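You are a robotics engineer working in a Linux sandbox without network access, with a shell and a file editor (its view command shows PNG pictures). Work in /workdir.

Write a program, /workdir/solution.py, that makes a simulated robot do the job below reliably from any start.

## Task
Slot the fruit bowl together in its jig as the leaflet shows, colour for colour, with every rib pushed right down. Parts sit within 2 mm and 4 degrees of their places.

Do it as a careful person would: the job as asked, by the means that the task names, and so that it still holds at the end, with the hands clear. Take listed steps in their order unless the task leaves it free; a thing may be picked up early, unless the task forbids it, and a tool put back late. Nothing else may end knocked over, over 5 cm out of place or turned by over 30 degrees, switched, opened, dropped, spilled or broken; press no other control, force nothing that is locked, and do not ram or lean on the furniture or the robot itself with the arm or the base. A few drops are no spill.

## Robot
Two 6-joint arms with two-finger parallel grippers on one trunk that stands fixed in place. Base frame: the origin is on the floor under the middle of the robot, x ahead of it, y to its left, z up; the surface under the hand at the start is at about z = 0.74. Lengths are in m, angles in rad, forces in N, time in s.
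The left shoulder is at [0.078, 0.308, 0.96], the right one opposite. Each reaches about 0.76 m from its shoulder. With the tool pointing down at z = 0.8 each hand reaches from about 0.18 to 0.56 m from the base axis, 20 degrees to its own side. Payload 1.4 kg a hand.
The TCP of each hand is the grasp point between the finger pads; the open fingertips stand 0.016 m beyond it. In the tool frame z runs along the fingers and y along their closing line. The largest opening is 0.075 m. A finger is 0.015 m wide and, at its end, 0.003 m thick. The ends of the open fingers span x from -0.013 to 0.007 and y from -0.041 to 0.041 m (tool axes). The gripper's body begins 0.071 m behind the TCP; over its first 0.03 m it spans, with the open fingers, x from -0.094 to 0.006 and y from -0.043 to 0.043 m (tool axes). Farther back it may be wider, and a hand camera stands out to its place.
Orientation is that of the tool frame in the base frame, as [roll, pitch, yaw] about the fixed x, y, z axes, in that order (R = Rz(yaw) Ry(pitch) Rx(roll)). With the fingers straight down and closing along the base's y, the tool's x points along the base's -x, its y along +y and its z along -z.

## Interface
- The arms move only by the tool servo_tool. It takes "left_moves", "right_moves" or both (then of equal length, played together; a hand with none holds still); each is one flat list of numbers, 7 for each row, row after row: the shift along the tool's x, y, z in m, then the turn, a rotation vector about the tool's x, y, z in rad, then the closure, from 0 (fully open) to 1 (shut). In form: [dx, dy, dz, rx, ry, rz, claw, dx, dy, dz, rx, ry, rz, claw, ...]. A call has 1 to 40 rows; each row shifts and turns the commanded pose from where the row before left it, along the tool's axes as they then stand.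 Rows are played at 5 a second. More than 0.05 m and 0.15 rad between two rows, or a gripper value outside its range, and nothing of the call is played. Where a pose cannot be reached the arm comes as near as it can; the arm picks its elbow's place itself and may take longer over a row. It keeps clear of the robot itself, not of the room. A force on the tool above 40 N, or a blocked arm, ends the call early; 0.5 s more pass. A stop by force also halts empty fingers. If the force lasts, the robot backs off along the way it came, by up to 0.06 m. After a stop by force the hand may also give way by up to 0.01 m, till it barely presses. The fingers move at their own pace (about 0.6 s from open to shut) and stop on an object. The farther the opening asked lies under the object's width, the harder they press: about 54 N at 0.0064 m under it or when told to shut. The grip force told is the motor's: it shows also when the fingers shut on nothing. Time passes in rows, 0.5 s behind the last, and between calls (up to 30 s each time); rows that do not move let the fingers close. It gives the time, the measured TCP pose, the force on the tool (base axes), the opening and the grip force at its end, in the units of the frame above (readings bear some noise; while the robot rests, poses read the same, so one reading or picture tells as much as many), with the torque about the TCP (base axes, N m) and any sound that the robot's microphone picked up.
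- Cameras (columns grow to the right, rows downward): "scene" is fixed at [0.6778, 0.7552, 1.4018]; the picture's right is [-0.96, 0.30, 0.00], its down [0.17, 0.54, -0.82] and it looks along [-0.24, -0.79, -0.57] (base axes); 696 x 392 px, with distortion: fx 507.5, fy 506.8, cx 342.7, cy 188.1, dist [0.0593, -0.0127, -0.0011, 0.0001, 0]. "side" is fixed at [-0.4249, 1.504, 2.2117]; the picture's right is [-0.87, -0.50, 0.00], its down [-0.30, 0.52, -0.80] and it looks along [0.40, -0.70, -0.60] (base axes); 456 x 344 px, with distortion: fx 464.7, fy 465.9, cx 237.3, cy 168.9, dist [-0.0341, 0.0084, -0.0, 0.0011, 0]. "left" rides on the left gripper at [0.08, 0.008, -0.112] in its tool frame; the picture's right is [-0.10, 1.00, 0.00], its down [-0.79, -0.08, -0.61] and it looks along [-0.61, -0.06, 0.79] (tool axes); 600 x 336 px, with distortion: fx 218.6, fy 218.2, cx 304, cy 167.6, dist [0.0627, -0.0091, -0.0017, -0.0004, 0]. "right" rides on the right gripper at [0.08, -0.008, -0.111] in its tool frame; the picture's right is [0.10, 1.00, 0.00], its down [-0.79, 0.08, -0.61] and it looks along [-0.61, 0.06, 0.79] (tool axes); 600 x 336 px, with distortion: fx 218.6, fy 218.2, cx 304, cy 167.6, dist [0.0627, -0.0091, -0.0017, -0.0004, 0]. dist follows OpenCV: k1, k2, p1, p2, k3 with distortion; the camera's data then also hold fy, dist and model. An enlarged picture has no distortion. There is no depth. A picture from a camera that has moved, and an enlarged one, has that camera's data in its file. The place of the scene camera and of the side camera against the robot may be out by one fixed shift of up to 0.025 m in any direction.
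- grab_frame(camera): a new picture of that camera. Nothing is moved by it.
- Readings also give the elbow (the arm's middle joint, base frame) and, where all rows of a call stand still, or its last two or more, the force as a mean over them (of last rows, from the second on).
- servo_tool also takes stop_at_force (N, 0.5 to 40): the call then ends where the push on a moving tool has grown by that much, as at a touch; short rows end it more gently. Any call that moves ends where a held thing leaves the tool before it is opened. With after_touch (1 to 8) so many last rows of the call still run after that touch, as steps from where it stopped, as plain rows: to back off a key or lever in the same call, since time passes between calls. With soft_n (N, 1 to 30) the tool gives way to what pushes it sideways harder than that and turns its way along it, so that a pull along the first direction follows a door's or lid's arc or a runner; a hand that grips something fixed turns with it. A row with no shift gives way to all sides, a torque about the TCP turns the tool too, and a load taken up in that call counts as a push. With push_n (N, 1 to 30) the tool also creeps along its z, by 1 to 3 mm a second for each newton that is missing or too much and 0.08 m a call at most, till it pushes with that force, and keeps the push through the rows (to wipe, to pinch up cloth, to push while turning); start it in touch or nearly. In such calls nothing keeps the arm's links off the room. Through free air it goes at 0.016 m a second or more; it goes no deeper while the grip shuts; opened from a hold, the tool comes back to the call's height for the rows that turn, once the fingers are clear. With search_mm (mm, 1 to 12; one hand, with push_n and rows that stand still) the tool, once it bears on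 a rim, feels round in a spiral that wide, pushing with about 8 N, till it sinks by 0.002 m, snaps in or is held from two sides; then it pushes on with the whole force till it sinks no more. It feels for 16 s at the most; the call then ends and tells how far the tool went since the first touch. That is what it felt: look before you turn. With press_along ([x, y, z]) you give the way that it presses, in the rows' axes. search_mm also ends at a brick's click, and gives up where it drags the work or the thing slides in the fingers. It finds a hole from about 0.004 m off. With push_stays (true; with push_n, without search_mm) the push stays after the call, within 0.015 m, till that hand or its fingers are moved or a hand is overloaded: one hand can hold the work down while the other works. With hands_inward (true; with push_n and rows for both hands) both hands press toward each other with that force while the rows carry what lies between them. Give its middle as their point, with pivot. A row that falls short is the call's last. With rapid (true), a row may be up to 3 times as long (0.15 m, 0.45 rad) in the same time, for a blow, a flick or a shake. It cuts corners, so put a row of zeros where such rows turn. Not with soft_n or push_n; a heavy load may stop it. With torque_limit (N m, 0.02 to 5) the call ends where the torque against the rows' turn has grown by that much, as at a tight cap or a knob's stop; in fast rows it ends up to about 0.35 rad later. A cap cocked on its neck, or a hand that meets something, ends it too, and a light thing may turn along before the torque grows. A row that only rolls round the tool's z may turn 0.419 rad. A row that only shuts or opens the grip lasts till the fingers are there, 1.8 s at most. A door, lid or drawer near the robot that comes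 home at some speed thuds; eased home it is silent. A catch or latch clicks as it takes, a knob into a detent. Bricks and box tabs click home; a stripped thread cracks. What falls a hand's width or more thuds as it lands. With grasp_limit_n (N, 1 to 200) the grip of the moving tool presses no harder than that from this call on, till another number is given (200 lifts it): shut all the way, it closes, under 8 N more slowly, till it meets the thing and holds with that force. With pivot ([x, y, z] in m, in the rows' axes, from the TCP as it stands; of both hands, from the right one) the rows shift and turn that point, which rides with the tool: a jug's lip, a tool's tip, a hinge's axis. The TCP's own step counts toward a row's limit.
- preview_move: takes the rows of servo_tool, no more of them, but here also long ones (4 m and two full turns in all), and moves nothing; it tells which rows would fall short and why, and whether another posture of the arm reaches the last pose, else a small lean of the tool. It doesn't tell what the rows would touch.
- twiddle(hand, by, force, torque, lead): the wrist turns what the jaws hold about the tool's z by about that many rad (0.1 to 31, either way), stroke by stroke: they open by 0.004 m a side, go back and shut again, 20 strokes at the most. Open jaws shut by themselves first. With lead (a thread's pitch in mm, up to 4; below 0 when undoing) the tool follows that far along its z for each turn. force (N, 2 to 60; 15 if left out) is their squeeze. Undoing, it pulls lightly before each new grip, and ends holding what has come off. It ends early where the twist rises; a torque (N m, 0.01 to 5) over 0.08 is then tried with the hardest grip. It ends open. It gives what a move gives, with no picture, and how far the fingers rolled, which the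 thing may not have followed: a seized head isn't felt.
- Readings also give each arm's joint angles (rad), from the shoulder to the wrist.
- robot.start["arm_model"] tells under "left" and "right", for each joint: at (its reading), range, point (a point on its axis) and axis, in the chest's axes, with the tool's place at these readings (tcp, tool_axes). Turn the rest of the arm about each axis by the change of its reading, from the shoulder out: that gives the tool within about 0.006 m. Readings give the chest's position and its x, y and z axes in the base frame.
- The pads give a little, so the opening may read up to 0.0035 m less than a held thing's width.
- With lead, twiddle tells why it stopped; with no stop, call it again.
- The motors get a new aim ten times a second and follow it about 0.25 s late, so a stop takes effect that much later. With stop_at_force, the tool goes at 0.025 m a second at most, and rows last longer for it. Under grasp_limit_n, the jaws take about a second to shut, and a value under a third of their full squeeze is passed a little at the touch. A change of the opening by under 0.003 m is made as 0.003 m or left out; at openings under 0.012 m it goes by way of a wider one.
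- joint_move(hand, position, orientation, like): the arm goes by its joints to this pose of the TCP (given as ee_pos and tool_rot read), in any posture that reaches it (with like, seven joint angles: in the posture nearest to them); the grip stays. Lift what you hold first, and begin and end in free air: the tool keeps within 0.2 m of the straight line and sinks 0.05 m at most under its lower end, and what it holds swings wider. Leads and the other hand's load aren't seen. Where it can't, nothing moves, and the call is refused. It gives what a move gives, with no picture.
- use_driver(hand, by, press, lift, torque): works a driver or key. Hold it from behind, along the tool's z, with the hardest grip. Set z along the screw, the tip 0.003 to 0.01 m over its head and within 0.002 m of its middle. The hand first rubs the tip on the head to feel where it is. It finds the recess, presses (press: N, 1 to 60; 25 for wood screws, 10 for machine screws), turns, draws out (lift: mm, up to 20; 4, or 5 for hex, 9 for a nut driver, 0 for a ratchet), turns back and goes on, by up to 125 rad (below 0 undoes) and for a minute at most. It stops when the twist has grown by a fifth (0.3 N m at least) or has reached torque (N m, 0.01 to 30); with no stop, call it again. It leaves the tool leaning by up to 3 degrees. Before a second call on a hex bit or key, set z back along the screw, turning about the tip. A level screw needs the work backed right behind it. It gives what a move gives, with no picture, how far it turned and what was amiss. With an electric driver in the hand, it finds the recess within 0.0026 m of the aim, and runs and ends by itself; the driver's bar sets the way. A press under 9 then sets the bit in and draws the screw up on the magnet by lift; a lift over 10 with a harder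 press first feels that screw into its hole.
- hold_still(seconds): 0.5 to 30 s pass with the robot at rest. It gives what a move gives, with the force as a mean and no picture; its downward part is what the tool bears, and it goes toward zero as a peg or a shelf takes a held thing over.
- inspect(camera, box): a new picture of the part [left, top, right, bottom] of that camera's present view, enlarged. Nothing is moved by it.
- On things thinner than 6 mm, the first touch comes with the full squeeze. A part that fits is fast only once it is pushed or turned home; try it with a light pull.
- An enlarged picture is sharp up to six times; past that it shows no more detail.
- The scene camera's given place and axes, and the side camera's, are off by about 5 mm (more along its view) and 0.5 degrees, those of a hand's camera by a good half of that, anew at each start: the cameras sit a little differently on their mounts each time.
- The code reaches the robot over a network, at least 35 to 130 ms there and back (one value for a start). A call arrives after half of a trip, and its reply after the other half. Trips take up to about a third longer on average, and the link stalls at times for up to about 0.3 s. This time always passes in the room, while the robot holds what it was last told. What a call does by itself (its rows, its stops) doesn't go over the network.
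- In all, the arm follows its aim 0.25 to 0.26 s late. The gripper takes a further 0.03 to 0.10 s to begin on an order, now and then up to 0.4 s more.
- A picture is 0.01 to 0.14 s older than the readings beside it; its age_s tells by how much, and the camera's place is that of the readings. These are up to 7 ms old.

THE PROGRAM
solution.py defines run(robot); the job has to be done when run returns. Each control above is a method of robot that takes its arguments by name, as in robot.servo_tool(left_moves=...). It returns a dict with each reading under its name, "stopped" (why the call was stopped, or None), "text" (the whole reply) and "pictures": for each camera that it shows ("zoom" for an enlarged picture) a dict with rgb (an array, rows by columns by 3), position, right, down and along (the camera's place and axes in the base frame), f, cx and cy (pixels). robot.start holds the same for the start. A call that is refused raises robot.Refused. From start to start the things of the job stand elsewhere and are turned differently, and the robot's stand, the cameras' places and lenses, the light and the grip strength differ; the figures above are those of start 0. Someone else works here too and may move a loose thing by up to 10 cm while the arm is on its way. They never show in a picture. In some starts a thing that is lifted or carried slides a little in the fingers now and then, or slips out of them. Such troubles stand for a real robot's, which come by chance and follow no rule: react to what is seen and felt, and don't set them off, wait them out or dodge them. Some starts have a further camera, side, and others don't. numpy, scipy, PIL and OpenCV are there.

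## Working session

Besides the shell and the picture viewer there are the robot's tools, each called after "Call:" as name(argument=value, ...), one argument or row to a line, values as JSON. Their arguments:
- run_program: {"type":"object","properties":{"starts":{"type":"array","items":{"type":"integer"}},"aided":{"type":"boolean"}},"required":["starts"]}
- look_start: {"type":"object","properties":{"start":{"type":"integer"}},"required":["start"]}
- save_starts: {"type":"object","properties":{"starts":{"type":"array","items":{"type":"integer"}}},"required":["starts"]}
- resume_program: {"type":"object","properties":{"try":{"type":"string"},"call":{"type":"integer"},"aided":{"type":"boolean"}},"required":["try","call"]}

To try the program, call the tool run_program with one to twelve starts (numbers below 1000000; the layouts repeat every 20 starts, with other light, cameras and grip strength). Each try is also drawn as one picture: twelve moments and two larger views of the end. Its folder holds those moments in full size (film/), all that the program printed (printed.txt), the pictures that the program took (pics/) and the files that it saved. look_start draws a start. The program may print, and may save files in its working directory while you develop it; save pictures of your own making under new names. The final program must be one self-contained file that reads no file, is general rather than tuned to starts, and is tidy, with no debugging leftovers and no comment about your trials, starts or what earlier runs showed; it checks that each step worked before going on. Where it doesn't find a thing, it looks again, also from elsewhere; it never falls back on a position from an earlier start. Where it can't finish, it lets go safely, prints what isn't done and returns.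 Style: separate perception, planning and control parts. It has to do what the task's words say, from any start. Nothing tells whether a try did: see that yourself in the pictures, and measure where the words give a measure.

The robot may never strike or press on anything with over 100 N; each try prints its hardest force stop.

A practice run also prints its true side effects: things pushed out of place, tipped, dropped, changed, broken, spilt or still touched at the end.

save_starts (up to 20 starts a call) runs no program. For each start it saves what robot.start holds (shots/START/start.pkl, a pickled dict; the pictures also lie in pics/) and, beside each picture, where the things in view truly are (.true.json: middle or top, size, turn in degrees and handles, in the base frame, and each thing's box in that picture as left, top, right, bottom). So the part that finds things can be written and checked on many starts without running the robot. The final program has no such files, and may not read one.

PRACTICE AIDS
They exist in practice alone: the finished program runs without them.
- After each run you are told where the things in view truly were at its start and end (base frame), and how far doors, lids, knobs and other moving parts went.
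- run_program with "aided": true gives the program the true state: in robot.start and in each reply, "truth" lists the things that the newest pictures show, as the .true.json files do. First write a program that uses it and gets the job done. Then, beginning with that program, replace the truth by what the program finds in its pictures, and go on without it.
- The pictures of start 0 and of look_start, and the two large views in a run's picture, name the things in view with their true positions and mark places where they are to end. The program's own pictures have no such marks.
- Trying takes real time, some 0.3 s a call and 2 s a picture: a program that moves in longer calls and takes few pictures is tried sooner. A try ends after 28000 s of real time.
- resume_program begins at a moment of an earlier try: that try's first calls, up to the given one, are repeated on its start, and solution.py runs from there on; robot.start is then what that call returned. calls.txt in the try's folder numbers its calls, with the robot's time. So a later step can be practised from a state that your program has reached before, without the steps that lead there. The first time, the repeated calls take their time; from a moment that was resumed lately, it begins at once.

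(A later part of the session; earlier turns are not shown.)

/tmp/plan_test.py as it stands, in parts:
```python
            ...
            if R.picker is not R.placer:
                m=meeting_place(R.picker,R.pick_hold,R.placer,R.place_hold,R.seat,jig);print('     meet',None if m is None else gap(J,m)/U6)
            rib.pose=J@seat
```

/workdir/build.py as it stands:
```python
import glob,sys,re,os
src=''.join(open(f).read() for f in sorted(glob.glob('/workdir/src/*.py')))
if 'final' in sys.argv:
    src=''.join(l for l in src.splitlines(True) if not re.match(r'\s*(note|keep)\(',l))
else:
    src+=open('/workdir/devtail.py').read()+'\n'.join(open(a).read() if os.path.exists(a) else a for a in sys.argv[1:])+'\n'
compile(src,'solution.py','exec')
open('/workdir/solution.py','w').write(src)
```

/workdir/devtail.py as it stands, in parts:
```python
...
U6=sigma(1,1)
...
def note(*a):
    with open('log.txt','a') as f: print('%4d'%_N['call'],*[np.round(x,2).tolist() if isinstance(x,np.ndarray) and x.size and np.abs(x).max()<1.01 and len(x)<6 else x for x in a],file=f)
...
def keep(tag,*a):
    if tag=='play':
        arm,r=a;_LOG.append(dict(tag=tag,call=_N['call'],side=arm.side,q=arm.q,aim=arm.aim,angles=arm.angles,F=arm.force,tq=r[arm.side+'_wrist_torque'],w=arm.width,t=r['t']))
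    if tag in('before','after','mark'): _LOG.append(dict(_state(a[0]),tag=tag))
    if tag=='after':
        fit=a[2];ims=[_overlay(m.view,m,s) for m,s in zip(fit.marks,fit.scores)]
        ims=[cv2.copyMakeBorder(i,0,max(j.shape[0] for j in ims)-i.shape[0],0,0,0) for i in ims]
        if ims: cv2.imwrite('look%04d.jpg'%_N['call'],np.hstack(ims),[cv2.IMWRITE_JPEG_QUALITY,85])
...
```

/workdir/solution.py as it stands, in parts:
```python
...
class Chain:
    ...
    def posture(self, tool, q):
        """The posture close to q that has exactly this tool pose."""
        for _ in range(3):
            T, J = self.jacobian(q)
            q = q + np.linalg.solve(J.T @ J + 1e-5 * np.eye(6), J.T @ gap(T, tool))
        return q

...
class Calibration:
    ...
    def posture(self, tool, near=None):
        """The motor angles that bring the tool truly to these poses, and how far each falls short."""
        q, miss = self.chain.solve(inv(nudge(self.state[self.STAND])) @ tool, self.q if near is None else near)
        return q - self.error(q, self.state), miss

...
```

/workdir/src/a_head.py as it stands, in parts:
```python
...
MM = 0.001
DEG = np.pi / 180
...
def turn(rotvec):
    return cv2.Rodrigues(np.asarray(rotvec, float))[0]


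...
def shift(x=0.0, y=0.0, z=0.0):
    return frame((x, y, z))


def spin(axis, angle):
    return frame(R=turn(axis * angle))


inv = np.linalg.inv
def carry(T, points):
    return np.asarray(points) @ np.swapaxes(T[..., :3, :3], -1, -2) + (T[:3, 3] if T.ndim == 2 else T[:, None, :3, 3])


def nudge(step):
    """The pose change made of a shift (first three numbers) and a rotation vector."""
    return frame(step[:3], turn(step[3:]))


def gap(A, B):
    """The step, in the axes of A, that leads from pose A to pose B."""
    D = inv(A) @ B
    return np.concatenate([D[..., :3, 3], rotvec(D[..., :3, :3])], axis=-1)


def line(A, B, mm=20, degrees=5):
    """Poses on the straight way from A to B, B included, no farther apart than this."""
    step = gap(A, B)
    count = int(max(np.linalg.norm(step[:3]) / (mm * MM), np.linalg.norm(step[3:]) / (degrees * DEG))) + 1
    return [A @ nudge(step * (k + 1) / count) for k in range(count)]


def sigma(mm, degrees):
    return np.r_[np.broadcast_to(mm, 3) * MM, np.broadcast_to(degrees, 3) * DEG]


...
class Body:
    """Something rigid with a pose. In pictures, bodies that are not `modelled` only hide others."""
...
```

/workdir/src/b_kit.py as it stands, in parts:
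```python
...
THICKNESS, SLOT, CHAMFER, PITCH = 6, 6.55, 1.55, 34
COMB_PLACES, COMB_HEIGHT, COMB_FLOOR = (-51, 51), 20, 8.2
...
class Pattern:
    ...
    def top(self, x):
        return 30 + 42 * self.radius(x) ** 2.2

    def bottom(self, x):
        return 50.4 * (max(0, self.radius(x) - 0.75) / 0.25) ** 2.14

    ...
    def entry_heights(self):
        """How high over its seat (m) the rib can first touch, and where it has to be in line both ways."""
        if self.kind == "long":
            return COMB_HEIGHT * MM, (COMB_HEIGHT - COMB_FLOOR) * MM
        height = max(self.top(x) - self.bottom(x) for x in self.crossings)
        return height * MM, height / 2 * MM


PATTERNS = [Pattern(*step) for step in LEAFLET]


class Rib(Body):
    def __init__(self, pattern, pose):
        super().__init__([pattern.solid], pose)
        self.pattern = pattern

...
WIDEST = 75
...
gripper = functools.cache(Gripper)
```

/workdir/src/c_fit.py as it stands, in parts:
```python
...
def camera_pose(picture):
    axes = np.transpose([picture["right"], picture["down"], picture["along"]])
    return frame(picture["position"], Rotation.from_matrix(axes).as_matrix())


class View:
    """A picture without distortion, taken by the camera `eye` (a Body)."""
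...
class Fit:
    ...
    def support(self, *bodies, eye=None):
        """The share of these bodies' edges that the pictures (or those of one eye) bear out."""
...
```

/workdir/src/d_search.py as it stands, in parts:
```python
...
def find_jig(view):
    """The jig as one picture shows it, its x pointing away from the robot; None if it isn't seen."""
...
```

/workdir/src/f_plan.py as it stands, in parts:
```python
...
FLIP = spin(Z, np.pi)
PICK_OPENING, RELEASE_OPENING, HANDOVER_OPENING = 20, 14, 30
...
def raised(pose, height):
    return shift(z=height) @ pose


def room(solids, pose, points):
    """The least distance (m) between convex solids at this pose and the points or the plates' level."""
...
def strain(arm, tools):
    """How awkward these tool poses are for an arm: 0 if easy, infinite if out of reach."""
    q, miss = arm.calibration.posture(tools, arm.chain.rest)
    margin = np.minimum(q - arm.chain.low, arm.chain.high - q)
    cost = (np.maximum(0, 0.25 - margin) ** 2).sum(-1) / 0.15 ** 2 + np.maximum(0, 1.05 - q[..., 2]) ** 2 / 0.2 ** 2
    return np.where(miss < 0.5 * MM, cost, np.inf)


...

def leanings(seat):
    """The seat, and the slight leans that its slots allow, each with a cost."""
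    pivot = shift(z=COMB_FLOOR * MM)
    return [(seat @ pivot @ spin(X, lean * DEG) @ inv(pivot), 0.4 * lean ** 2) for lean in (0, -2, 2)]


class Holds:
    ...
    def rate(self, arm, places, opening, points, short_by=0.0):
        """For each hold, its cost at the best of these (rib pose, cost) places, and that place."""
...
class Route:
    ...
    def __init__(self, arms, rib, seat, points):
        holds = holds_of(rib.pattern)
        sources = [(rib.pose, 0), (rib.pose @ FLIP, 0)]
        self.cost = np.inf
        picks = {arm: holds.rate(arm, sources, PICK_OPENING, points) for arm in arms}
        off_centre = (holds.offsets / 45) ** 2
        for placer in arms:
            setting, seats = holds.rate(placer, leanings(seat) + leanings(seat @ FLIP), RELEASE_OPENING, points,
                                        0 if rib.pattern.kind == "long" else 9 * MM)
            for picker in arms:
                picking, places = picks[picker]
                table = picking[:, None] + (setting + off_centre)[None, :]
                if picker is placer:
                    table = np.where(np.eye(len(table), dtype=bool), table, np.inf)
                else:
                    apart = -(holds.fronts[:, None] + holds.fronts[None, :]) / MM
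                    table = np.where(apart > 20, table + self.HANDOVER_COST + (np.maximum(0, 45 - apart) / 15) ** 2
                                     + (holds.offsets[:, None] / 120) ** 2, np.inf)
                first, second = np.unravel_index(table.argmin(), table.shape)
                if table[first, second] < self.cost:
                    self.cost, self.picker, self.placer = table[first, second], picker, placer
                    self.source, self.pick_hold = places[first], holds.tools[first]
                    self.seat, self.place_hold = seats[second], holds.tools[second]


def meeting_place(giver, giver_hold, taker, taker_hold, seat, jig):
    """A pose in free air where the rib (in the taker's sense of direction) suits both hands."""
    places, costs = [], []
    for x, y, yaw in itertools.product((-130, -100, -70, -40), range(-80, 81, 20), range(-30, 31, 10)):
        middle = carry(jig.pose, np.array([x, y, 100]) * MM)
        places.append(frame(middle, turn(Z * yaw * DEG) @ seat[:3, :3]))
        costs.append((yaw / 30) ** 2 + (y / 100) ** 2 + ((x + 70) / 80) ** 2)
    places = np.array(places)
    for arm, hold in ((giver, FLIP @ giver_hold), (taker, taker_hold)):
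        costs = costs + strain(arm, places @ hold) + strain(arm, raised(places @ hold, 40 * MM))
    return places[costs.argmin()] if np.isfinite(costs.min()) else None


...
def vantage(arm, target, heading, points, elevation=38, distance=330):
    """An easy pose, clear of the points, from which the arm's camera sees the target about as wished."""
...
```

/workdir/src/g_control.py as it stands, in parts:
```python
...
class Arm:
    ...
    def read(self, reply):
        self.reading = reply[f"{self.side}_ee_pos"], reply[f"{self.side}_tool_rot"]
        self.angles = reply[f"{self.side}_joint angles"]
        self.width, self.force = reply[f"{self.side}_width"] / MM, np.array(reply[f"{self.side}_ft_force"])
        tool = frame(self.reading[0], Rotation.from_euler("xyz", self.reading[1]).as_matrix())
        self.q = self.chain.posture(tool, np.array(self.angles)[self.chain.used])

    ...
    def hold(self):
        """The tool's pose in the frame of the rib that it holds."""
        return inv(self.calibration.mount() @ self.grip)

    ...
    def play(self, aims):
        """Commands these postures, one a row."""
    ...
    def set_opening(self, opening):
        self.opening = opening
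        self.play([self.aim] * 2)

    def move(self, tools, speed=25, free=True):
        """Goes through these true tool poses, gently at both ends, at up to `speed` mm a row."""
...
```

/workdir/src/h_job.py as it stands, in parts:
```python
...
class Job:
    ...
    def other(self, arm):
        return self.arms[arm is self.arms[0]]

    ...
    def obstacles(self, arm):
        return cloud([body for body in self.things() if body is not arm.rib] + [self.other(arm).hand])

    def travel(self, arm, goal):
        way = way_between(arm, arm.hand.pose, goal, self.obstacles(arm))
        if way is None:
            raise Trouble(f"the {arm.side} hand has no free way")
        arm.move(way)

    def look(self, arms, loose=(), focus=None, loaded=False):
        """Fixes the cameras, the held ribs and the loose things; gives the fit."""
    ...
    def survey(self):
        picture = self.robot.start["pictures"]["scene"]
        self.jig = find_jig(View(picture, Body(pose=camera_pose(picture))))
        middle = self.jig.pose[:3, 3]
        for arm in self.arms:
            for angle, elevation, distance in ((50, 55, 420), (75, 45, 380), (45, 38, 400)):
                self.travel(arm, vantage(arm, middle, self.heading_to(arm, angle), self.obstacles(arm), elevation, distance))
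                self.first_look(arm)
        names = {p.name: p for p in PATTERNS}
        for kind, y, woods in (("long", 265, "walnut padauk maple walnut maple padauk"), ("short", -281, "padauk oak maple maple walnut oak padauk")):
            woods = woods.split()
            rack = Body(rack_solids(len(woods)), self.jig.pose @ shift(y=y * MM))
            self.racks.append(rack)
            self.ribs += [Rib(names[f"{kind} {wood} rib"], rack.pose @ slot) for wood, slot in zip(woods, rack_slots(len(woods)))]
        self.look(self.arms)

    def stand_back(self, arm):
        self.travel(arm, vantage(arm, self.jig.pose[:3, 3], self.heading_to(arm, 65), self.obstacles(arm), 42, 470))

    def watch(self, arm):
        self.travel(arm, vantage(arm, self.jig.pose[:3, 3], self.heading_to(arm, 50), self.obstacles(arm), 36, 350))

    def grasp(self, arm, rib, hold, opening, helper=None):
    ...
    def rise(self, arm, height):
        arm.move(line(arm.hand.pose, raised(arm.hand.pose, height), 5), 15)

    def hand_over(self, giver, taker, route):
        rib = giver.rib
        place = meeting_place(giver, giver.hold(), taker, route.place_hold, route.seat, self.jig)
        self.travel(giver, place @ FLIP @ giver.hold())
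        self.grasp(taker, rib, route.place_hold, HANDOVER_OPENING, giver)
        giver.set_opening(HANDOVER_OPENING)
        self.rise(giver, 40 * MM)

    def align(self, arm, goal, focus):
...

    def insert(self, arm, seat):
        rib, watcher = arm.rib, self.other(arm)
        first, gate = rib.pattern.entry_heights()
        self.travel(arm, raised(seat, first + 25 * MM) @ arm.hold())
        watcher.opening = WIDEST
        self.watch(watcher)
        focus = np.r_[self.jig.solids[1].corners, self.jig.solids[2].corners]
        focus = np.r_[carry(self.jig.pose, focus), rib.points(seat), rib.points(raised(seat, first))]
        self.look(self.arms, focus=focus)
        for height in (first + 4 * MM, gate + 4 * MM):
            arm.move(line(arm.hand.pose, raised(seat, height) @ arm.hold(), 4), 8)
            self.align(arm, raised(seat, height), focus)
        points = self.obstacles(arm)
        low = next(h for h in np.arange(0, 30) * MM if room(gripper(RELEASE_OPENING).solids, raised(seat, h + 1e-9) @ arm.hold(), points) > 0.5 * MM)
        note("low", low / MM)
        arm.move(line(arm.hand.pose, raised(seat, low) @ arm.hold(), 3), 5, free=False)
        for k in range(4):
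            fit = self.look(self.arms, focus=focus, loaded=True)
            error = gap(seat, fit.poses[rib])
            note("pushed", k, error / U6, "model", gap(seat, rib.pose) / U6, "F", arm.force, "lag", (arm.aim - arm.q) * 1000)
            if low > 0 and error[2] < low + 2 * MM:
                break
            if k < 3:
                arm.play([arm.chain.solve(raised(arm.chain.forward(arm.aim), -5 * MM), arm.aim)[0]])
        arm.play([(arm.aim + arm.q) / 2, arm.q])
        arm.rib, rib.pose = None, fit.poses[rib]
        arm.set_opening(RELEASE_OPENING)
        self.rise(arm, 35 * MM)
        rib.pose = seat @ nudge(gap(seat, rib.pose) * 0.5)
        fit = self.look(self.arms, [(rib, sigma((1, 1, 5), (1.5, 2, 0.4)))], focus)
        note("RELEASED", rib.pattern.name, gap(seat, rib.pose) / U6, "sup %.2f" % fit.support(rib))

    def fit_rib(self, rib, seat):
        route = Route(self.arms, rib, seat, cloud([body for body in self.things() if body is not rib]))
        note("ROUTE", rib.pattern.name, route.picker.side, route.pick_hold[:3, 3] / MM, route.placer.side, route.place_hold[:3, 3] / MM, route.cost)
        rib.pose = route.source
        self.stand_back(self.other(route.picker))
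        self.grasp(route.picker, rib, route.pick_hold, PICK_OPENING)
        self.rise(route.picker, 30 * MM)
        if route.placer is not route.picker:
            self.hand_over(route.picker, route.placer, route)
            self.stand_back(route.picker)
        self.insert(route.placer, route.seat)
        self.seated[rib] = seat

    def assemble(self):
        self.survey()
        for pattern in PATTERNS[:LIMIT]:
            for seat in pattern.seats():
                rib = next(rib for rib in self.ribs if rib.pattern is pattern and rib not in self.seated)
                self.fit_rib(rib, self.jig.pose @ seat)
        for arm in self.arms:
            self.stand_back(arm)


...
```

```bash
cd /workdir && python3 - <<'E'
import re
def sub(f,a,b,n=1):
    s=open(f).read();assert s.count(a)>=1,(f,a);open(f,'w').write(s.replace(a,b,n))
# kit
sub('src/b_kit.py','''        return height * MM, height / 2 * MM
''','''        return height * MM, height / 2 * MM

    def blunt_height(self):
        """How high over its seat (m) a tooth without a lead-in meets the rib below; None if it has no such tooth."""
        slot = self.crossings[-1]
        tooth = slot + SLOT / 2
        if self.kind == "short" and self.bottom(tooth + CHAMFER) - self.bottom(tooth) > CHAMFER / 2:
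            return ((self.top(slot) + self.bottom(slot)) / 2 - self.bottom(tooth + CHAMFER)) * MM
        return None
''')
# plan
sub('src/f_plan.py','''    cost = (np.maximum(0, 0.25 - margin) ** 2).sum(-1) / 0.15 ** 2 + np.maximum(0, 1.05 - q[..., 2]) ** 2 / 0.2 ** 2
''','''    cost = ((np.maximum(0, 0.25 - margin) / 0.15) ** 2).sum(-1)
    cost = cost + (np.maximum(0, 1.05 - q[..., 2]) / 0.2) ** 2 + (np.maximum(0, 0.85 - q[..., 2]) / 0.1) ** 2
''')
sub('src/f_plan.py','''def leanings(seat):
    """The seat, and the slight leans that its slots allow, each with a cost."""
    pivot = shift(z=COMB_FLOOR * MM)
    return [(seat @ pivot @ spin(X, lean * DEG) @ inv(pivot), 0.4 * lean ** 2) for lean in (0, -2, 2)]
''','''def leaning(seat, height, lean):
    """A rib's pose so high over its seat, leaning as far toward `lean` as the combs allow there."""
    engaged = max(0.1, COMB_HEIGHT - COMB_FLOOR - CHAMFER - height / MM)
    most = 0.9 * (SLOT - THICKNESS) / engaged
    pivot = shift(z=COMB_FLOOR * MM)
    return raised(seat, height) @ pivot @ spin(X, np.clip(lean, -most, most)) @ inv(pivot)


def leans(pattern):
    """The leans at which a rib can enter its slots, which spares the arm some reach, each with a cost."""
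    angles = (0, -4, 4, -8, 8, -12, 12) if pattern.kind == "long" else (0,)
    return [(angle * DEG, 0.2 * abs(angle) + 0.015 * angle ** 2) for angle in angles]


def way_in(pattern, seat, lean, low, rocking):
    """The rib's poses from the mouth of its slots down to the height `low`, rocking lengthwise if need be."""
    catch = pattern.blunt_height() or (pattern.entry_heights()[1] if rocking else -1)
    heights = np.r_[np.arange(pattern.entry_heights()[1] + 2 * MM, low, -1.5 * MM), low]
    return [leaning(seat, height, lean) @ shift(x=1.5 * MM * (-1) ** k * (-6 * MM < height - catch < 5 * MM))
            for k, height in enumerate(heights)]
''')
sub('src/f_plan.py','''            setting, seats = holds.rate(placer, leanings(seat) + leanings(seat @ FLIP), RELEASE_OPENING, points,
                                        0 if rib.pattern.kind == "long" else 9 * MM)
''','''            entries = [(leaning(pose, gate, lean), cost) for pose in (seat, seat @ FLIP) for lean, cost in leans(rib.pattern)]
            setting, seats = holds.rate(placer, entries, RELEASE_OPENING, points,
                                        (0 if rib.pattern.kind == "long" else 9 * MM) - gate)
''')
sub('src/f_plan.py','''        self.cost = np.inf
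''','''        self.cost = np.inf
        gate = rib.pattern.entry_heights()[1]
''')
sub('src/f_plan.py','''self.seat, self.place_hold = seats[second], holds.tools[second]''','''self.seat = seat if seats[second][:3, 0] @ seat[:3, 0] > 0 else seat @ FLIP
                    self.place_hold = holds.tools[second]''')
sub('src/f_plan.py','def meeting_place(giver, giver_hold, taker, taker_hold, seat, jig):','def meeting_place(giver, giver_hold, taker, taker_hold, jig):')
sub('src/f_plan.py','turn(Z * yaw * DEG) @ seat[:3, :3]))','turn(Z * (yaw + (-90 if taker.side == "left" else 90)) * DEG)))')
sub('src/h_job.py','route.place_hold, route.seat, self.jig)','route.place_hold, self.jig)')
s=open('src/h_job.py').read()
a=s.index('    def insert(');b=s.index('    def fit_rib(')
s=s[:a]+'''    def insert(self, arm, seat):
        rib, watcher = arm.rib, self.other(arm)
        first, gate = rib.pattern.entry_heights()
        lean = min(leans(rib.pattern), key=lambda entry: entry[1] + strain(arm, leaning(seat, gate, entry[0]) @ arm.hold()))[0]
        note("lean", lean / DEG, arm.calibration.posture(leaning(seat, gate, lean) @ arm.hold())[0] * 100)
        self.travel(arm, leaning(seat, first + 25 * MM, lean) @ arm.hold())
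        watcher.opening = WIDEST
        self.watch(watcher)
        focus = np.r_[self.jig.solids[1].corners, self.jig.solids[2].corners]
        focus = np.r_[carry(self.jig.pose, focus), rib.points(seat), rib.points(raised(seat, first))]
        self.look(self.arms, focus=focus)
        points = self.obstacles(arm)
        for attempt in range(4):
            for height in (first + 4 * MM, gate + 4 * MM)[attempt > 0:]:
                arm.move(line(arm.hand.pose, leaning(seat, height, lean) @ arm.hold(), 4), 8, free=attempt == 0)
                self.align(arm, leaning(seat, height, lean), focus)
            low = next(h for h in np.arange(3.5 if lean else 0, 30) * MM
                       if room(gripper(RELEASE_OPENING).solids, raised(seat, h + 1e-9) @ arm.hold(), points) > 0.5 * MM)
            way = way_in(rib.pattern, seat, lean, low, attempt > 0)
            arm.move([pose @ arm.hold() for pose in way], 2 if attempt or rib.pattern.blunt_height() else 4, free=False)
            fit = self.look(self.arms, focus=focus, loaded=True)
            error = gap(seat, fit.poses[rib])
            note("down", attempt, "low", round(low / MM), error / U6, "model", gap(seat, rib.pose) / U6, "F", arm.force)
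            if error[2] < max(low + 3.5 * MM, 0.45 * gate):
                break
        arm.play([(arm.aim + arm.q) / 2])
        arm.rib, rib.pose = None, fit.poses[rib]
        arm.set_opening(RELEASE_OPENING)
        self.rise(arm, 35 * MM)
        rib.pose = seat @ nudge(gap(seat, rib.pose) * 0.3)
        fit = self.look(self.arms, [(rib, sigma((1, 1, 5), (1.5, 2, 0.4)))], focus)
        note("RELEASED", rib.pattern.name, gap(seat, rib.pose) / U6, "sup %.2f" % fit.support(rib))

'''+s[b:]
s=s.replace('''        picture = self.robot.start["pictures"]["scene"]
        self.jig = find_jig(View(picture, Body(pose=camera_pose(picture))))
''','''        picture = self.robot.start["pictures"]["scene"]
        self.jig = find_jig(View(picture, Body(pose=camera_pose(picture))))
''')
s=s.replace('''        self.look(self.arms)

    def stand_back''','''        self.look(self.arms)
        for arm in self.arms:
            for v, elevation in ((200, 70), (260, 55)):
                target = middle + Y * v * MM * (1 if arm.side == "left" else -1)
                self.travel(arm, vantage(arm, target, 0, self.obstacles(arm), elevation, 360))
                self.look([arm])

    def stand_back''')
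s=s.replace('''        rib.pose = route.source
''','''        rib.pose = route.source
        keep("mark", self)
''').replace("PATTERNS[:LIMIT]","PATTERNS")
open('src/h_job.py','w').write(s)
E
sed -i 's/R.place_hold,R.seat,jig/R.place_hold,jig/' /tmp/plan_test.py; python3 /tmp/plan_test.py 0 | cut -c1-220; python3 build.py
```

```text
long walnut rib [-17.   0.] 4.0s cost 4.6 left x -9 z 17 tilt 30 [0.3 0.8 1.6 0.2 1.7 0.2] room 6 | left x -9 z 17 tilt 30 [ 0.55  1.26  0.63  1.    1.1  -1.07] room 13 lean 0
long walnut rib [17.  0.] 3.9s cost 7.3 left x -110 z 41 tilt 45 [ 0.1  0.3  2.5 -0.4  1.6  0. ] room 6 | right x -9 z 17 tilt 30 [ 0.38  1.1   0.96  0.82  1.11 -1.03] room 11 lean 0
     meet [-70.  -0. 100.   0.   0.  96.]
long padauk rib [-51.   0.] 4.2s cost 4.5 left x -17 z 22 tilt 15 [0.3 0.9 1.2 0.7 1.6 0.2] room 6 | left x -17 z 22 tilt 15 [ 0.64  1.22  0.66  1.12  1.35 -1.02] room 12 lean 0
long padauk rib [51.  0.] 3.5s cost 8.0 left x -110 z 43 tilt 35 [-0.1  0.4  2.3 -0.1  1.5 -0.1] room 7 | right x -17 z 22 tilt 35 [ 0.31  1.23  0.7   0.93  1.01 -1.08] room 10 lean 0
     meet [-70.  -0. 100.   0.   0.  96.]
long maple rib [-85.   0.] 4.0s cost 0.0 left x 0 z 28 tilt 25 [0.2 0.8 1.4 0.4 1.6 0.1] room 11 | left x 0 z 28 tilt 25 [ 0.65  0.95  1.17  0.77  1.2  -0.98] room 12 lean 0
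long maple rib [85.  0.] 2.8s cost 9.3 left x -102 z 43 tilt 30 [ 0.1  0.4  2.1  0.1  1.5 -0. ] room 30 | right x -26 z 35 tilt 40 [ 0.25  1.31  0.45  1.08  0.92 -1.12] room 3 lean 0
     meet [-70.  -0. 100.   0.   0.  96.]
short walnut rib [0. 0.] 3.2s cost 8.5 right x -102 z 43 tilt 10 [0.  0.5 2.  0.5 1.6 0.1] room 6 | right x -102 z 43 tilt 10 [0.61 0.84 1.31 0.86 1.69 0.7 ] room 4 lean 0
short padauk rib [  0. -34.] 3.0s cost 5.4 right x -34 z 20 tilt 15 [-0.3  0.7  1.7  0.5  1.5 -0.2] room 7 | right x -34 z 20 tilt 15 [0.48 0.93 1.23 0.75 1.72 0.57] room 1 lean 0
short padauk rib [ 0. 34.] 3.0s cost 6.6 right x -34 z 20 tilt 20 [0.2 0.6 1.8 0.4 1.7 0.3] room 7 | right x -34 z 20 tilt 20 [0.61 1.05 1.01 0.8  1.8  0.68] room 0 lean 0
short oak rib [  0. -68.] 3.1s cost 6.4 right x 0 z 29 tilt 20 [-0.2  0.7  1.7  0.4  1.5 -0.1] room 7 | right x 0 z 29 tilt 20 [0.4  0.89 1.29 0.65 1.74 0.48] room 1 lean 0
short oak rib [ 0. 68.] 2.7s cost 8.9 right x -34 z 30 tilt 25 [0.1 0.5 2.  0.2 1.7 0.2] room 15 | right x -34 z 30 tilt 25 [0.68 1.09 0.91 0.81 1.88 0.74] room -1 lean 0
short maple rib [   0. -102.] 2.7s cost 6.9 right x 0 z 37 tilt 20 [-0.1  0.6  1.7  0.4  1.6 -0. ] room 7 | right x 0 z 37 tilt 20 [0.34 0.81 1.4  0.61 1.72 0.42] room -1 lean 0
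short maple rib [  0. 102.] 2.4s cost 10.9 right x -85 z 43 tilt 40 [-0.   0.2  2.5 -0.3  1.6  0.1] room 30 | left x -68 z 47 tilt 10 [0.51 0.93 1.12 0.92 1.64 0.4 ] room -0 lean 0
     meet [-100.   40.  100.    0.    0.  -74.]
```

```bash
cd /workdir && sed -i 's/0.2 \* abs(angle) + 0.015 \* angle \*\* 2/0.55 * abs(angle)/' src/f_plan.py && python3 /tmp/plan_test.py 0 1 6 | grep long | cut -c1-220; python3 build.py
```

```text
long walnut rib [-17.   0.] 4.3s cost 5.8 left x -9 z 17 tilt 30 [0.3 0.8 1.6 0.2 1.7 0.2] room 6 | left x -9 z 17 tilt 30 [ 0.55  1.26  0.63  1.    1.1  -1.07] room 13 lean 0
long walnut rib [17.  0.] 4.3s cost 7.3 left x -110 z 41 tilt 45 [ 0.1  0.3  2.5 -0.4  1.6  0. ] room 6 | right x -9 z 17 tilt 30 [ 0.38  1.1   0.96  0.82  1.11 -1.03] room 11 lean 0
long padauk rib [-51.   0.] 4.7s cost 4.6 left x -9 z 26 tilt 30 [0.3 0.7 1.6 0.2 1.7 0.1] room 6 | left x -9 z 26 tilt 30 [ 0.58  1.04  1.03  0.8   1.11 -1.04] room 12 lean 0
long padauk rib [51.  0.] 3.9s cost 8.3 left x -110 z 43 tilt 35 [-0.1  0.4  2.3 -0.1  1.5 -0.1] room 7 | right x -17 z 22 tilt 40 [ 0.28  1.18  0.83  0.82  0.93 -1.08] room 9 lean 0
long maple rib [-85.   0.] 4.5s cost 0.0 left x 0 z 28 tilt 25 [0.2 0.8 1.4 0.4 1.6 0.1] room 11 | left x 0 z 28 tilt 25 [ 0.65  0.95  1.17  0.77  1.2  -0.98] room 12 lean 0
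long maple rib [85.  0.] 3.0s cost 11.1 left x -102 z 43 tilt 30 [ 0.1  0.4  2.1  0.1  1.5 -0. ] room 30 | right x -26 z 35 tilt 40 [ 0.25  1.31  0.45  1.08  0.92 -1.12] room 3 lean 0
long walnut rib [-17.   0.] 3.9s cost 7.8 left x -85 z 30 tilt 15 [0.5 0.8 1.5 0.6 1.7 0.3] room 7 | right x -68 z 19 tilt 35 [ 0.16  0.82  1.5   0.63  0.98 -1.25] room 9 lean 0
long walnut rib [17.  0.] 4.4s cost 6.9 left x -110 z 41 tilt 50 [ 0.3  0.4  2.5 -0.6  1.7  0.1] room 7 | right x -8 z 11 tilt 25 [ 0.32  1.07  1.01  0.86  1.17 -1.11] room 8 lean 0
long padauk rib [-51.   0.] 4.4s cost 5.9 left x -110 z 43 tilt 40 [ 0.5  0.4  2.2 -0.2  1.8  0.3] room 7 | right x -9 z 16 tilt 30 [ 0.34  0.78  1.57  0.54  1.1  -1.06] room 11 lean 0
long padauk rib [51.  0.] 3.8s cost 7.3 left x -110 z 43 tilt 35 [ 0.1  0.4  2.2 -0.1  1.6 -0. ] room 7 | right x -17 z 22 tilt 40 [ 0.19  1.13  0.92  0.84  0.9  -1.19] room 9 lean 0
long maple rib [-85.   0.] 3.9s cost 0.1 left x -9 z 28 tilt 30 [0.3 0.8 1.6 0.3 1.7 0.2] room 10 | left x -9 z 28 tilt 30 [ 0.69  1.02  1.06  0.74  1.14 -0.92] room 12 lean 0
long maple rib [85.  0.] 3.0s cost 10.2 left x -102 z 43 tilt 35 [ 0.2  0.4  2.2 -0.1  1.6  0.1] room 30 | right x -17 z 28 tilt 40 [ 0.17  1.34  0.45  1.11  0.9  -1.21] room 3 lean 0
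long walnut rib [-17.   0.] 4.6s cost 4.7 right x -17 z 17 tilt 35 [0.7 1.1 0.9 0.6 2.  0.7] room 4 | right x -17 z 17 tilt 35 [ 0.16  0.84  1.47  0.64  0.98 -1.25] room 13 lean 0
long walnut rib [17.  0.] 4.9s cost 6.9 left x -110 z 41 tilt 50 [ 0.5  0.4  2.4 -0.5  1.8  0.2] room 7 | right x -8 z 11 tilt 25 [ 0.22  1.02  1.11  0.86  1.16 -1.22] room 8 lean 0
long padauk rib [-51.   0.] 4.9s cost 5.9 left x -110 z 43 tilt 40 [ 0.6  0.5  2.1 -0.1  1.9  0.4] room 7 | right x -9 z 16 tilt 30 [ 0.23  0.75  1.63  0.57  1.08 -1.18] room 11 lean 0
long padauk rib [51.  0.] 4.9s cost 7.1 left x -110 z 43 tilt 35 [ 0.2  0.4  2.2 -0.1  1.7  0.1] room 7 | right x -17 z 22 tilt 40 [ 0.1   1.12  0.94  0.91  0.88 -1.31] room 9 lean 0
long maple rib [-85.   0.] 4.9s cost 0.9 left x -26 z 29 tilt 35 [0.4 0.7 1.7 0.1 1.8 0.3] room 10 | left x -26 z 29 tilt 35 [ 0.71  1.08  0.98  0.69  1.08 -0.87] room 11 lean 0
long maple rib [85.  0.] 4.6s cost 9.9 left x -102 z 43 tilt 35 [ 0.3  0.4  2.1 -0.   1.7  0.2] room 30 | right x -26 z 29 tilt 35 [ 0.1   1.31  0.45  1.22  0.97 -1.32] room 6 lean 0
```

Call:
run_program(
  starts=[21,26,34,38],
)

```text
start 21: the program ran to its end; ended at 2 s after 2 calls; force stops 0; side effects: none; picture: runs/013_start21/film.png
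truly, at the start (base frame, m): long maple rib middle [0.558, 0.153, 0.785], turned -6.0 degrees; long padauk rib middle [0.568, 0.248, 0.785], turned -6.0 degrees; long walnut rib middle [0.551, 0.089, 0.785], turned -6.0 degrees; long walnut rib middle [0.561, 0.185, 0.785], turned -6.0 degrees; long padauk rib middle [0.555, 0.121, 0.785], turned -6.0 degrees; long maple rib middle [0.565, 0.217, 0.785], turned -6.0 degrees; short maple rib middle [0.499, -0.406, 0.785], turned -6.0 degrees; short oak rib middle [0.509, -0.31, 0.784], turned -6.0 degrees; short padauk rib middle [0.493, -0.47, 0.784], turned -6.0 degrees; short walnut rib middle [0.506, -0.342, 0.784], turned -6.0 degrees; short padauk rib middle [0.513, -0.279, 0.784], turned -6.0 degrees; short oak rib middle [0.496, -0.438, 0.784], turned -6.0 degrees; short maple rib middle [0.503, -0.374, 0.785], turned -6.0 degrees
truly, at the end (base frame, m): long maple rib middle [0.558, 0.153, 0.785], turned -6.0 degrees; long padauk rib middle [0.568, 0.248, 0.785], turned -6.0 degrees; long walnut rib middle [0.551, 0.089, 0.785], turned -6.0 degrees; long walnut rib middle [0.561, 0.185, 0.785], turned -6.0 degrees; long padauk rib middle [0.555, 0.121, 0.785], turned -6.0 degrees; long maple rib middle [0.565, 0.217, 0.785], turned -6.0 degrees; short maple rib middle [0.499, -0.406, 0.785], turned -6.0 degrees; short oak rib middle [0.509, -0.31, 0.784], turned -6.0 degrees; short padauk rib middle [0.493, -0.47, 0.784], turned -6.0 degrees; short walnut rib middle [0.506, -0.342, 0.784], turned -6.0 degrees; short padauk rib middle [0.513, -0.279, 0.784], turned -6.0 degrees; short oak rib middle [0.496, -0.438, 0.784], turned -6.0 degrees; short maple rib middle [0.503, -0.374, 0.785], turned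 -6.0 degrees
ution.py", line 1331, in run
    else: _run(r)
          ~~~~^^^
  File "solution.py", line 1263, in run
    Job(robot).assemble()
    ~~~~~~~~~~~~~~~~~~~^^
  File "solution.py", line 1253, in assemble
    self.survey()
    ~~~~~~~~~~~^^
  File "solution.py", line 1133, in survey
    middle = self.jig.pose[:3, 3]
             ^^^^^^^^^^^^^
AttributeError: 'NoneType' object has no attribute 'pose'

start 26: the program ran to its end; ended at 30 s after 16 calls; force stops 0; side effects: none; picture: runs/013_start26/film.png
truly, at the start (base frame, m): long maple rib middle [0.558, 0.103, 0.785], turned -6.0 degrees; long padauk rib middle [0.568, 0.198, 0.785], turned -6.0 degrees; long walnut rib middle [0.551, 0.039, 0.785], turned -6.0 degrees; long walnut rib middle [0.561, 0.135, 0.785], turned -6.0 degrees; long padauk rib middle [0.555, 0.071, 0.785], turned -6.0 degrees; long maple rib middle [0.565, 0.167, 0.785], turned -6.0 degrees; short maple rib middle [0.499, -0.456, 0.785], turned -6.0 degrees; short oak rib middle [0.509, -0.36, 0.784], turned -6.0 degrees; short padauk rib middle [0.493, -0.52, 0.784], turned -6.0 degrees; short walnut rib middle [0.506, -0.392, 0.784], turned -6.0 degrees; short padauk rib middle [0.513, -0.329, 0.784], turned -6.0 degrees; short oak rib middle [0.496, -0.488, 0.784], turned -6.0 degrees; short maple rib middle [0.503, -0.424, 0.785], turned -6.0 degrees; bow tie middle [0.384, 0.761, 0.748], turned -84.0 degrees
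truly, at the end (base frame, m): long maple rib middle [0.558, 0.103, 0.785], turned -6.0 degrees; long padauk rib middle [0.568, 0.198, 0.785], turned -6.0 degrees; long walnut rib middle [0.551, 0.039, 0.785], turned -6.0 degrees; long walnut rib middle [0.561, 0.135, 0.785], turned -6.0 degrees; long padauk rib middle [0.555, 0.071, 0.785], turned -6.0 degrees; long maple rib middle [0.565, 0.167, 0.785], turned -6.0 degrees; short maple rib middle [0.499, -0.456, 0.785], turned -6.0 degrees; short oak rib middle [0.509, -0.36, 0.784], turned -6.0 degrees; short padauk rib middle [0.493, -0.52, 0.784], turned -6.0 degrees; short walnut rib middle [0.506, -0.392, 0.784], turned -6.0 degrees; short padauk rib middle [0.513, -0.329, 0.784], turned -6.0 degrees; short oak rib middle [0.496, -0.488, 0.784], turned -6.0 degrees; short maple rib middle [0.503, -0.424, 0.785], turned -6.0 degrees; bowl leaflet middle [0.792, -0.188, 0.873], turned -96.0 degrees
^^^^^^^^^^^^^^^^^^^^^^^^^^^^^^^^^^^^^^^^^^^^^^^^^^^^^^^^^^^^^^^^^^^
  File "solution.py", line 1076, in travel
    way = way_between(arm, arm.hand.pose, goal, self.obstacles(arm))
  File "solution.py", line 892, in way_between
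    for height in min(start[2, 3], goal[2, 3]) + np.arange(0, 200, 20) * MM:
                                   ~~~~^^^^^^
TypeError: 'NoneType' object is not subscriptable

start 34: the program ran to its end; ended at 780 s after 649 calls; force stops 0; side effects: none; picture: runs/013_start34/film.png
truly, at the start (base frame, m): long maple rib middle [0.558, 0.203, 0.785], turned -6.0 degrees; long padauk rib middle [0.568, 0.298, 0.785], turned -6.0 degrees; long walnut rib middle [0.551, 0.139, 0.785], turned -6.0 degrees; long walnut rib middle [0.561, 0.235, 0.785], turned -6.0 degrees; long padauk rib middle [0.555, 0.171, 0.785], turned -6.0 degrees; long maple rib middle [0.565, 0.267, 0.785], turned -6.0 degrees; short maple rib middle [0.499, -0.356, 0.785], turned -6.0 degrees; short oak rib middle [0.509, -0.26, 0.784], turned -6.0 degrees; short padauk rib middle [0.493, -0.42, 0.784], turned -6.0 degrees; short walnut rib middle [0.506, -0.292, 0.784], turned -6.0 degrees; short padauk rib middle [0.513, -0.229, 0.784], turned -6.0 degrees; short oak rib middle [0.496, -0.388, 0.784], turned -6.0 degrees; short maple rib middle [0.503, -0.324, 0.785], turned -6.0 degrees
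truly, at the end (base frame, m): long maple rib middle [0.447, -0.036, 0.785], turned -96.0 degrees; long padauk rib middle [0.583, -0.05, 0.785], turned -96.0 degrees; long walnut rib middle [0.515, -0.043, 0.785], turned -96.0 degrees; long walnut rib middle [0.549, -0.046, 0.785], turned -96.0 degrees; long padauk rib middle [0.481, -0.039, 0.785], turned -96.0 degrees; long maple rib middle [0.616, -0.053, 0.785], turned -96.0 degrees; short maple rib middle [0.521, -0.146, 0.785], turned -6.0 degrees; short oak rib middle [0.539, 0.023, 0.784], turned -6.0 degrees; short padauk rib middle [0.528, -0.078, 0.784], turned -6.0 degrees; short walnut rib middle [0.532, -0.045, 0.784], turned -6.0 degrees; short padauk rib middle [0.535, -0.011, 0.784], turned -6.0 degrees; short oak rib middle [0.525, -0.112, 0.784], turned -6.0 degrees; short maple rib middle [0.542, 0.057, 0.785], turned 174.0 degrees; bowl leaflet middle [0.77, -0.092, 0.873], turned -95.0 degrees

start 38: the program ran to its end; ended at 680 s after 505 calls; force stops 0; side effects: bowl short is still touched; picture: runs/013_start38/film.png
truly, at the start (base frame, m): long maple rib middle [0.558, 0.203, 0.785], turned -6.0 degrees; long padauk rib middle [0.568, 0.298, 0.785], turned -6.0 degrees; long walnut rib middle [0.551, 0.139, 0.785], turned -6.0 degrees; long walnut rib middle [0.561, 0.235, 0.785], turned -6.0 degrees; long padauk rib middle [0.555, 0.171, 0.785], turned -6.0 degrees; long maple rib middle [0.565, 0.267, 0.785], turned -6.0 degrees; short maple rib middle [0.499, -0.356, 0.785], turned -6.0 degrees; short oak rib middle [0.509, -0.26, 0.784], turned -6.0 degrees; short padauk rib middle [0.493, -0.42, 0.784], turned -6.0 degrees; short walnut rib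 middle [0.506, -0.292, 0.784], turned -6.0 degrees; short padauk rib middle [0.513, -0.229, 0.784], turned -6.0 degrees; short oak rib middle [0.496, -0.388, 0.784], turned -6.0 degrees; short maple rib middle [0.503, -0.324, 0.785], turned -6.0 degrees
truly, at the end (base frame, m): long maple rib middle [0.447, -0.036, 0.785], turned -96.0 degrees; long padauk rib middle [0.583, -0.05, 0.785], turned -96.0 degrees; long walnut rib middle [0.515, -0.043, 0.785], turned -96.0 degrees; long walnut rib middle [0.549, -0.046, 0.785], turned -96.0 degrees; long padauk rib middle [0.481, -0.039, 0.785], turned -96.0 degrees; long maple rib middle [0.617, -0.053, 0.785], turned -96.0 degrees; short maple rib middle [0.521, -0.146, 0.785], turned -6.0 degrees; short oak rib middle [0.539, 0.023, 0.784], turned -6.0 degrees; short padauk rib middle [0.528, -0.078, 0.784], turned -6.0 degrees; short walnut rib middle [0.532, -0.045, 0.784], turned -6.0 degrees; short padauk rib middle [0.536, -0.011, 0.784], turned -6.0 degrees; short oak rib middle [0.525, -0.112, 0.784], turned -6.0 degrees; short maple rib middle [0.434, -0.014, 0.883], turned 99.0 degrees; bowl leaflet middle [0.799, -0.073, 0.873], turned -96.0 degrees
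~~~^^^^^^^^^^^^^^^^^^^^^^^^^^^^^^^^^^^
  File "solution.py", line 1190, in hand_over
    self.grasp(taker, rib, route.place_hold, HANDOVER_OPENING, giver)
    ~~~~~~~~~~^^^^^^^^^^^^^^^^^^^^^^^^^^^^^^^^^^^^^^^^^^^^^^^^^^^^^^^
  File "solution.py", line 1176, in grasp
    raise Trouble(f"the {arm.side} hand missed the {rib.pattern.name}")
<run_path>.Trouble: the left hand missed the short maple rib
```

```bash
cd /workdir; head -2 runs/013_start21/log.txt | cut -c1-200; grep -E "lean|RELEASED|down|STOPPED|TEXT|real" runs/013_start34/log.txt | cut -c1-170 | sed 's/model.*F/F/'; echo; grep -E "STOPPED|TEXT|real" runs/013_start38/log.txt; grep -B32 Traceback runs/013_start38/log.txt | cut -c1-170
```

```text
   2 jig [0.2 0.3 0.3 0.3 0.3 0.3]
   2 Traceback (most recent call last):
  34 lean 0.0 [  55.1  111.3   87.1   85.1  114.8 -107.9]
  75 down 0 low 0 [-0.3 -0.2  0.8 -0.0  0.0  0.0] F [-0.6, -0.4, -0.1]
  80 RELEASED long walnut rib [-0.2 -0.2  0.2  0.1  0.0 -0.0] sup 0.65
 103 lean 0.0 [  35.4  108.6   94.1   86.5  105.4 -106.2]
 134 down 0 low 0 [-0.5 -0.3  0.2 -0.2  0.0 -0.0] F [0.4 0.6 2.7]
 139 RELEASED long walnut rib [-0.3  0.4  0.2  0.3  0.0 -0.1] sup 0.67
 149 lean 0.0 [  64.0  101.8  100.6   81.5  123.9 -100.2]
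 162 down 0 low 0 [-0.0 -0.2  0.7  0.2 -0.3 -0.1] F [-0.6, 0.6, 0.4]
 167 RELEASED long padauk rib [-0.1 -0.1  0.3 -0.0  0.0 -0.1] sup 0.74
 192 lean -4.0 [  30.9  112.5   86.6   82.2  100.5 -110.0]
 209 down 0 low 4 [-0.1 -0.7  7.2 -3.9  0.2  0.2] F [0.3, -0.9, 1.0]
 220 down 1 low 4 [-0.7 -0.5  7.5 -4.0 -0.2 -0.0] F [2.0 0.4 2.1]
 240 down 2 low 4 [ 0.2 -1.0  2.0 -4.2  0.0 -0.1] F [1.5 1.5 1.0]
 245 RELEASED long padauk rib [ 0.2 -0.1  0.2 -0.2  0.0  0.0] sup 0.86
 255 lean 0.0 [ 69.3  89.3 123.6  69.2 125.3 -95.2]
 291 down 0 low 0 [-0.0  0.0  1.3  0.2 -0.2  0.0] F [0.2, 0.2, 0.7]
 296 RELEASED long maple rib [-0.2  0.3  0.2 -0.1 -0.0 -0.0] sup 0.76
 322 lean -8.0 [  25.6  115.3   81.1   77.1   92.9 -114.5]
 353 down 0 low 4 [ 0.2 -0.7  6.7 -4.3  0.0  0.0] F [2.1 0.5 0.0]
 358 RELEASED long maple rib [ 0.1 -0.3  0.3 -2.1  0.0 -0.1] sup 0.77
 368 lean 0.0 [ 59.5  81.1 125.9  94.8 164.3  67.8]
 385 down 0 low 0 [ 0.2 -0.0  0.1 -0.4  0.1 -0.1] F [0.9 0.1 2.1]
 390 RELEASED short walnut rib [ 0.2  0.2  0.2  0.2  0.1 -0.1] sup 0.68
 399 lean 0.0 [ 46.8  91.5 117.2  84.2 167.2  54.3]
 415 down 0 low 3 [-0.1 -0.0  4.1  0.2 -0.1  0.0] F [0.1, -0.4, 0.4]
 420 RELEASED short padauk rib [-0.1  0.4  0.0  0.3  0.1  0.1] sup 0.74
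 429 lean 0.0 [ 59.6 103.0  95.9  88.8 175.5  65.8]
 442 down 0 low 4 [-0.2 -0.4  4.5  0.0  0.1  0.0] F [0.9 0.6 1.6]
 447 RELEASED short padauk rib [-0.1  0.1  0.1  0.4  0.2  0.0] sup 0.70
 457 lean 0.0 [ 39.3  85.6 124.3  74.0 169.8  45.7]
 483 down 0 low 1 [-0.3 -0.4  3.6 -0.8  0.3 -0.1] F [-0.6, 0.4, 0.4]
 488 RELEASED short oak rib [-0.1 -0.2  0.1  0.0  0.2 -0.2] sup 0.73
 499 lean 0.0 [ 65.7 105.0  94.0  69.2 193.8  65.2]
 526 down 0 low 5 [-0.2 -0.2  4.0  0.3  0.0 -0.0] F [-1.2 -0.4  0.2]
 531 RELEASED short oak rib [-0.1  0.6  0.2  0.9  0.1  0.1] sup 0.70
 540 lean 0.0 [ 32.7  77.7 135.9  69.8 167.7  39.6]
 569 down 0 low 7 [-0.5 -0.2  5.0  0.4 -0.4 -0.1] F [-1.5 -0.8  0.0]
 574 RELEASED short maple rib [-0.3  0.2  0.0  0.8  0.1  0.0] sup 0.78
 601 lean 0.0 [ 54.2  85.0 114.4  91.5 169.7  42.1]
 642 down 0 low 0 [-0.8  0.4  0.3  0.2  0.1 -0.0] F [-0.1 -0.1  2.0]
 647 RELEASED short maple rib [-0.5 -0.6  0.1 -0.8  0.3  0.0] sup 0.82
 649 real time 766 robot 654 pics 289

 505 real time 652 robot 552 pics 233
 480  eye left [-0.6 -0.1  0.0 -0.0  0.1  0.1] sup 0.78
 480  eye right [-0.6 -0.3  0.7  0.2  0.0 -0.1] sup 0.69
 480 RELEASED short maple rib [-0.1  0.8 -0.1  1.0 -0.1 -0.1] sup 0.80
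 480 ROUTE short maple rib right [-95.3   0.0  54.9] left [-70.8   0.0  62.9] 10.86160220829338
 480 way left 18.0 0.904
 481 way right 18.0 0.866
 483  eye right [-0.1 -0.0  0.2  0.1  0.1  0.1] sup 0.76
 484   settle right [-1.4 -0.5  0.5  0.2 -0.2  0.1]
 485  eye right [ 0.1 -0.2 -0.3  0.1  0.0  0.0] sup 0.77
 486   settle right [-1.0  1.5 -0.1 -0.1 -0.6 -0.2]
 487   settle right [-0.0 -0.5  0.1  0.1 -0.1 -0.0]
 488  eye right [-0.1 -0.4 -0.5  0.2 -0.0  0.0] sup 0.80
 488 grasp right [0.9 0.6 0.0 0.0 0.3 0.0]
 489 width 5.4
 490 way right 18.0 0.896
 491 way left 18.0 0.956
 494  eye left [-0.5 -0.1  1.4  0.0  0.1  0.0] sup 0.71
 494  eye right [-0.3 -1.1 -0.7 -0.2  0.1  0.2] sup 0.67
 494  grip [ 0.7 -0.2 -0.3  0.4  0.1 -0.5] sup [0.64, 0.67] doubt [3.3 0.4 2.1 0.5 1.2 0.2]
 495   settle left [-0.6  1.0 -2.0 -0.1 -0.1  0.1]
 496   settle left [-1.8  0.1 -1.0  0.2 -0.6  0.1]
 497   settle left [ 2.3 -1.2  1.9  0.4  0.4 -0.1]
 498   settle left [ 0.9 -1.5  0.9  0.6 -0.1 -0.1]
 501  eye left [-0.5 -0.4  0.8  0.1  0.2  0.1] sup 0.71
 501  eye right [-0.5 -0.4 -0.6 -0.2  0.1  0.1] sup 0.68
 501  grip [ 2.7  0.0  7.5  0.3 -3.9 -0.2] sup [0.71, 0.64] doubt [2.6 0.4 1.7 0.5 1.0 0.2]
 502   settle left [-0.2 -0.7  1.1 -0.1  0.3  0.1]
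 504  eye left [-0.7  0.1  1.0 -0.1  0.1  0.1] sup 0.71
 504  eye right [-0.6 -0.4 -0.4 -0.2  0.1  0.1] sup 0.67
 504  grip [ 1.8 -0.1  5.0  1.0 -2.5 -0.4] sup [0.68, 0.61] doubt [2.9 0.3 1.5 0.4 0.9 0.2]
 504 grasp left [-0.5  0.3 -1.2  0.2 -0.3 -0.1]
 505 width 0.0
 505 Traceback (most recent call last):
```

```bash
cd /workdir && python3 - <<'E'
import cv2,numpy as np,glob
fs=sorted(glob.glob('runs/013_start38/look*.jpg'))[-3:]
a=[cv2.resize(cv2.imread(f),(1200,336)) for f in fs]
a.append(np.hstack([cv2.resize(cv2.imread(f),(600,336)) for f in ('runs/013_start21/pics/000_scene.png','shots/17/pics/000_scene.png')]))
cv2.imwrite('m1.png',np.vstack(a))
E
```

```text
(no output)
```

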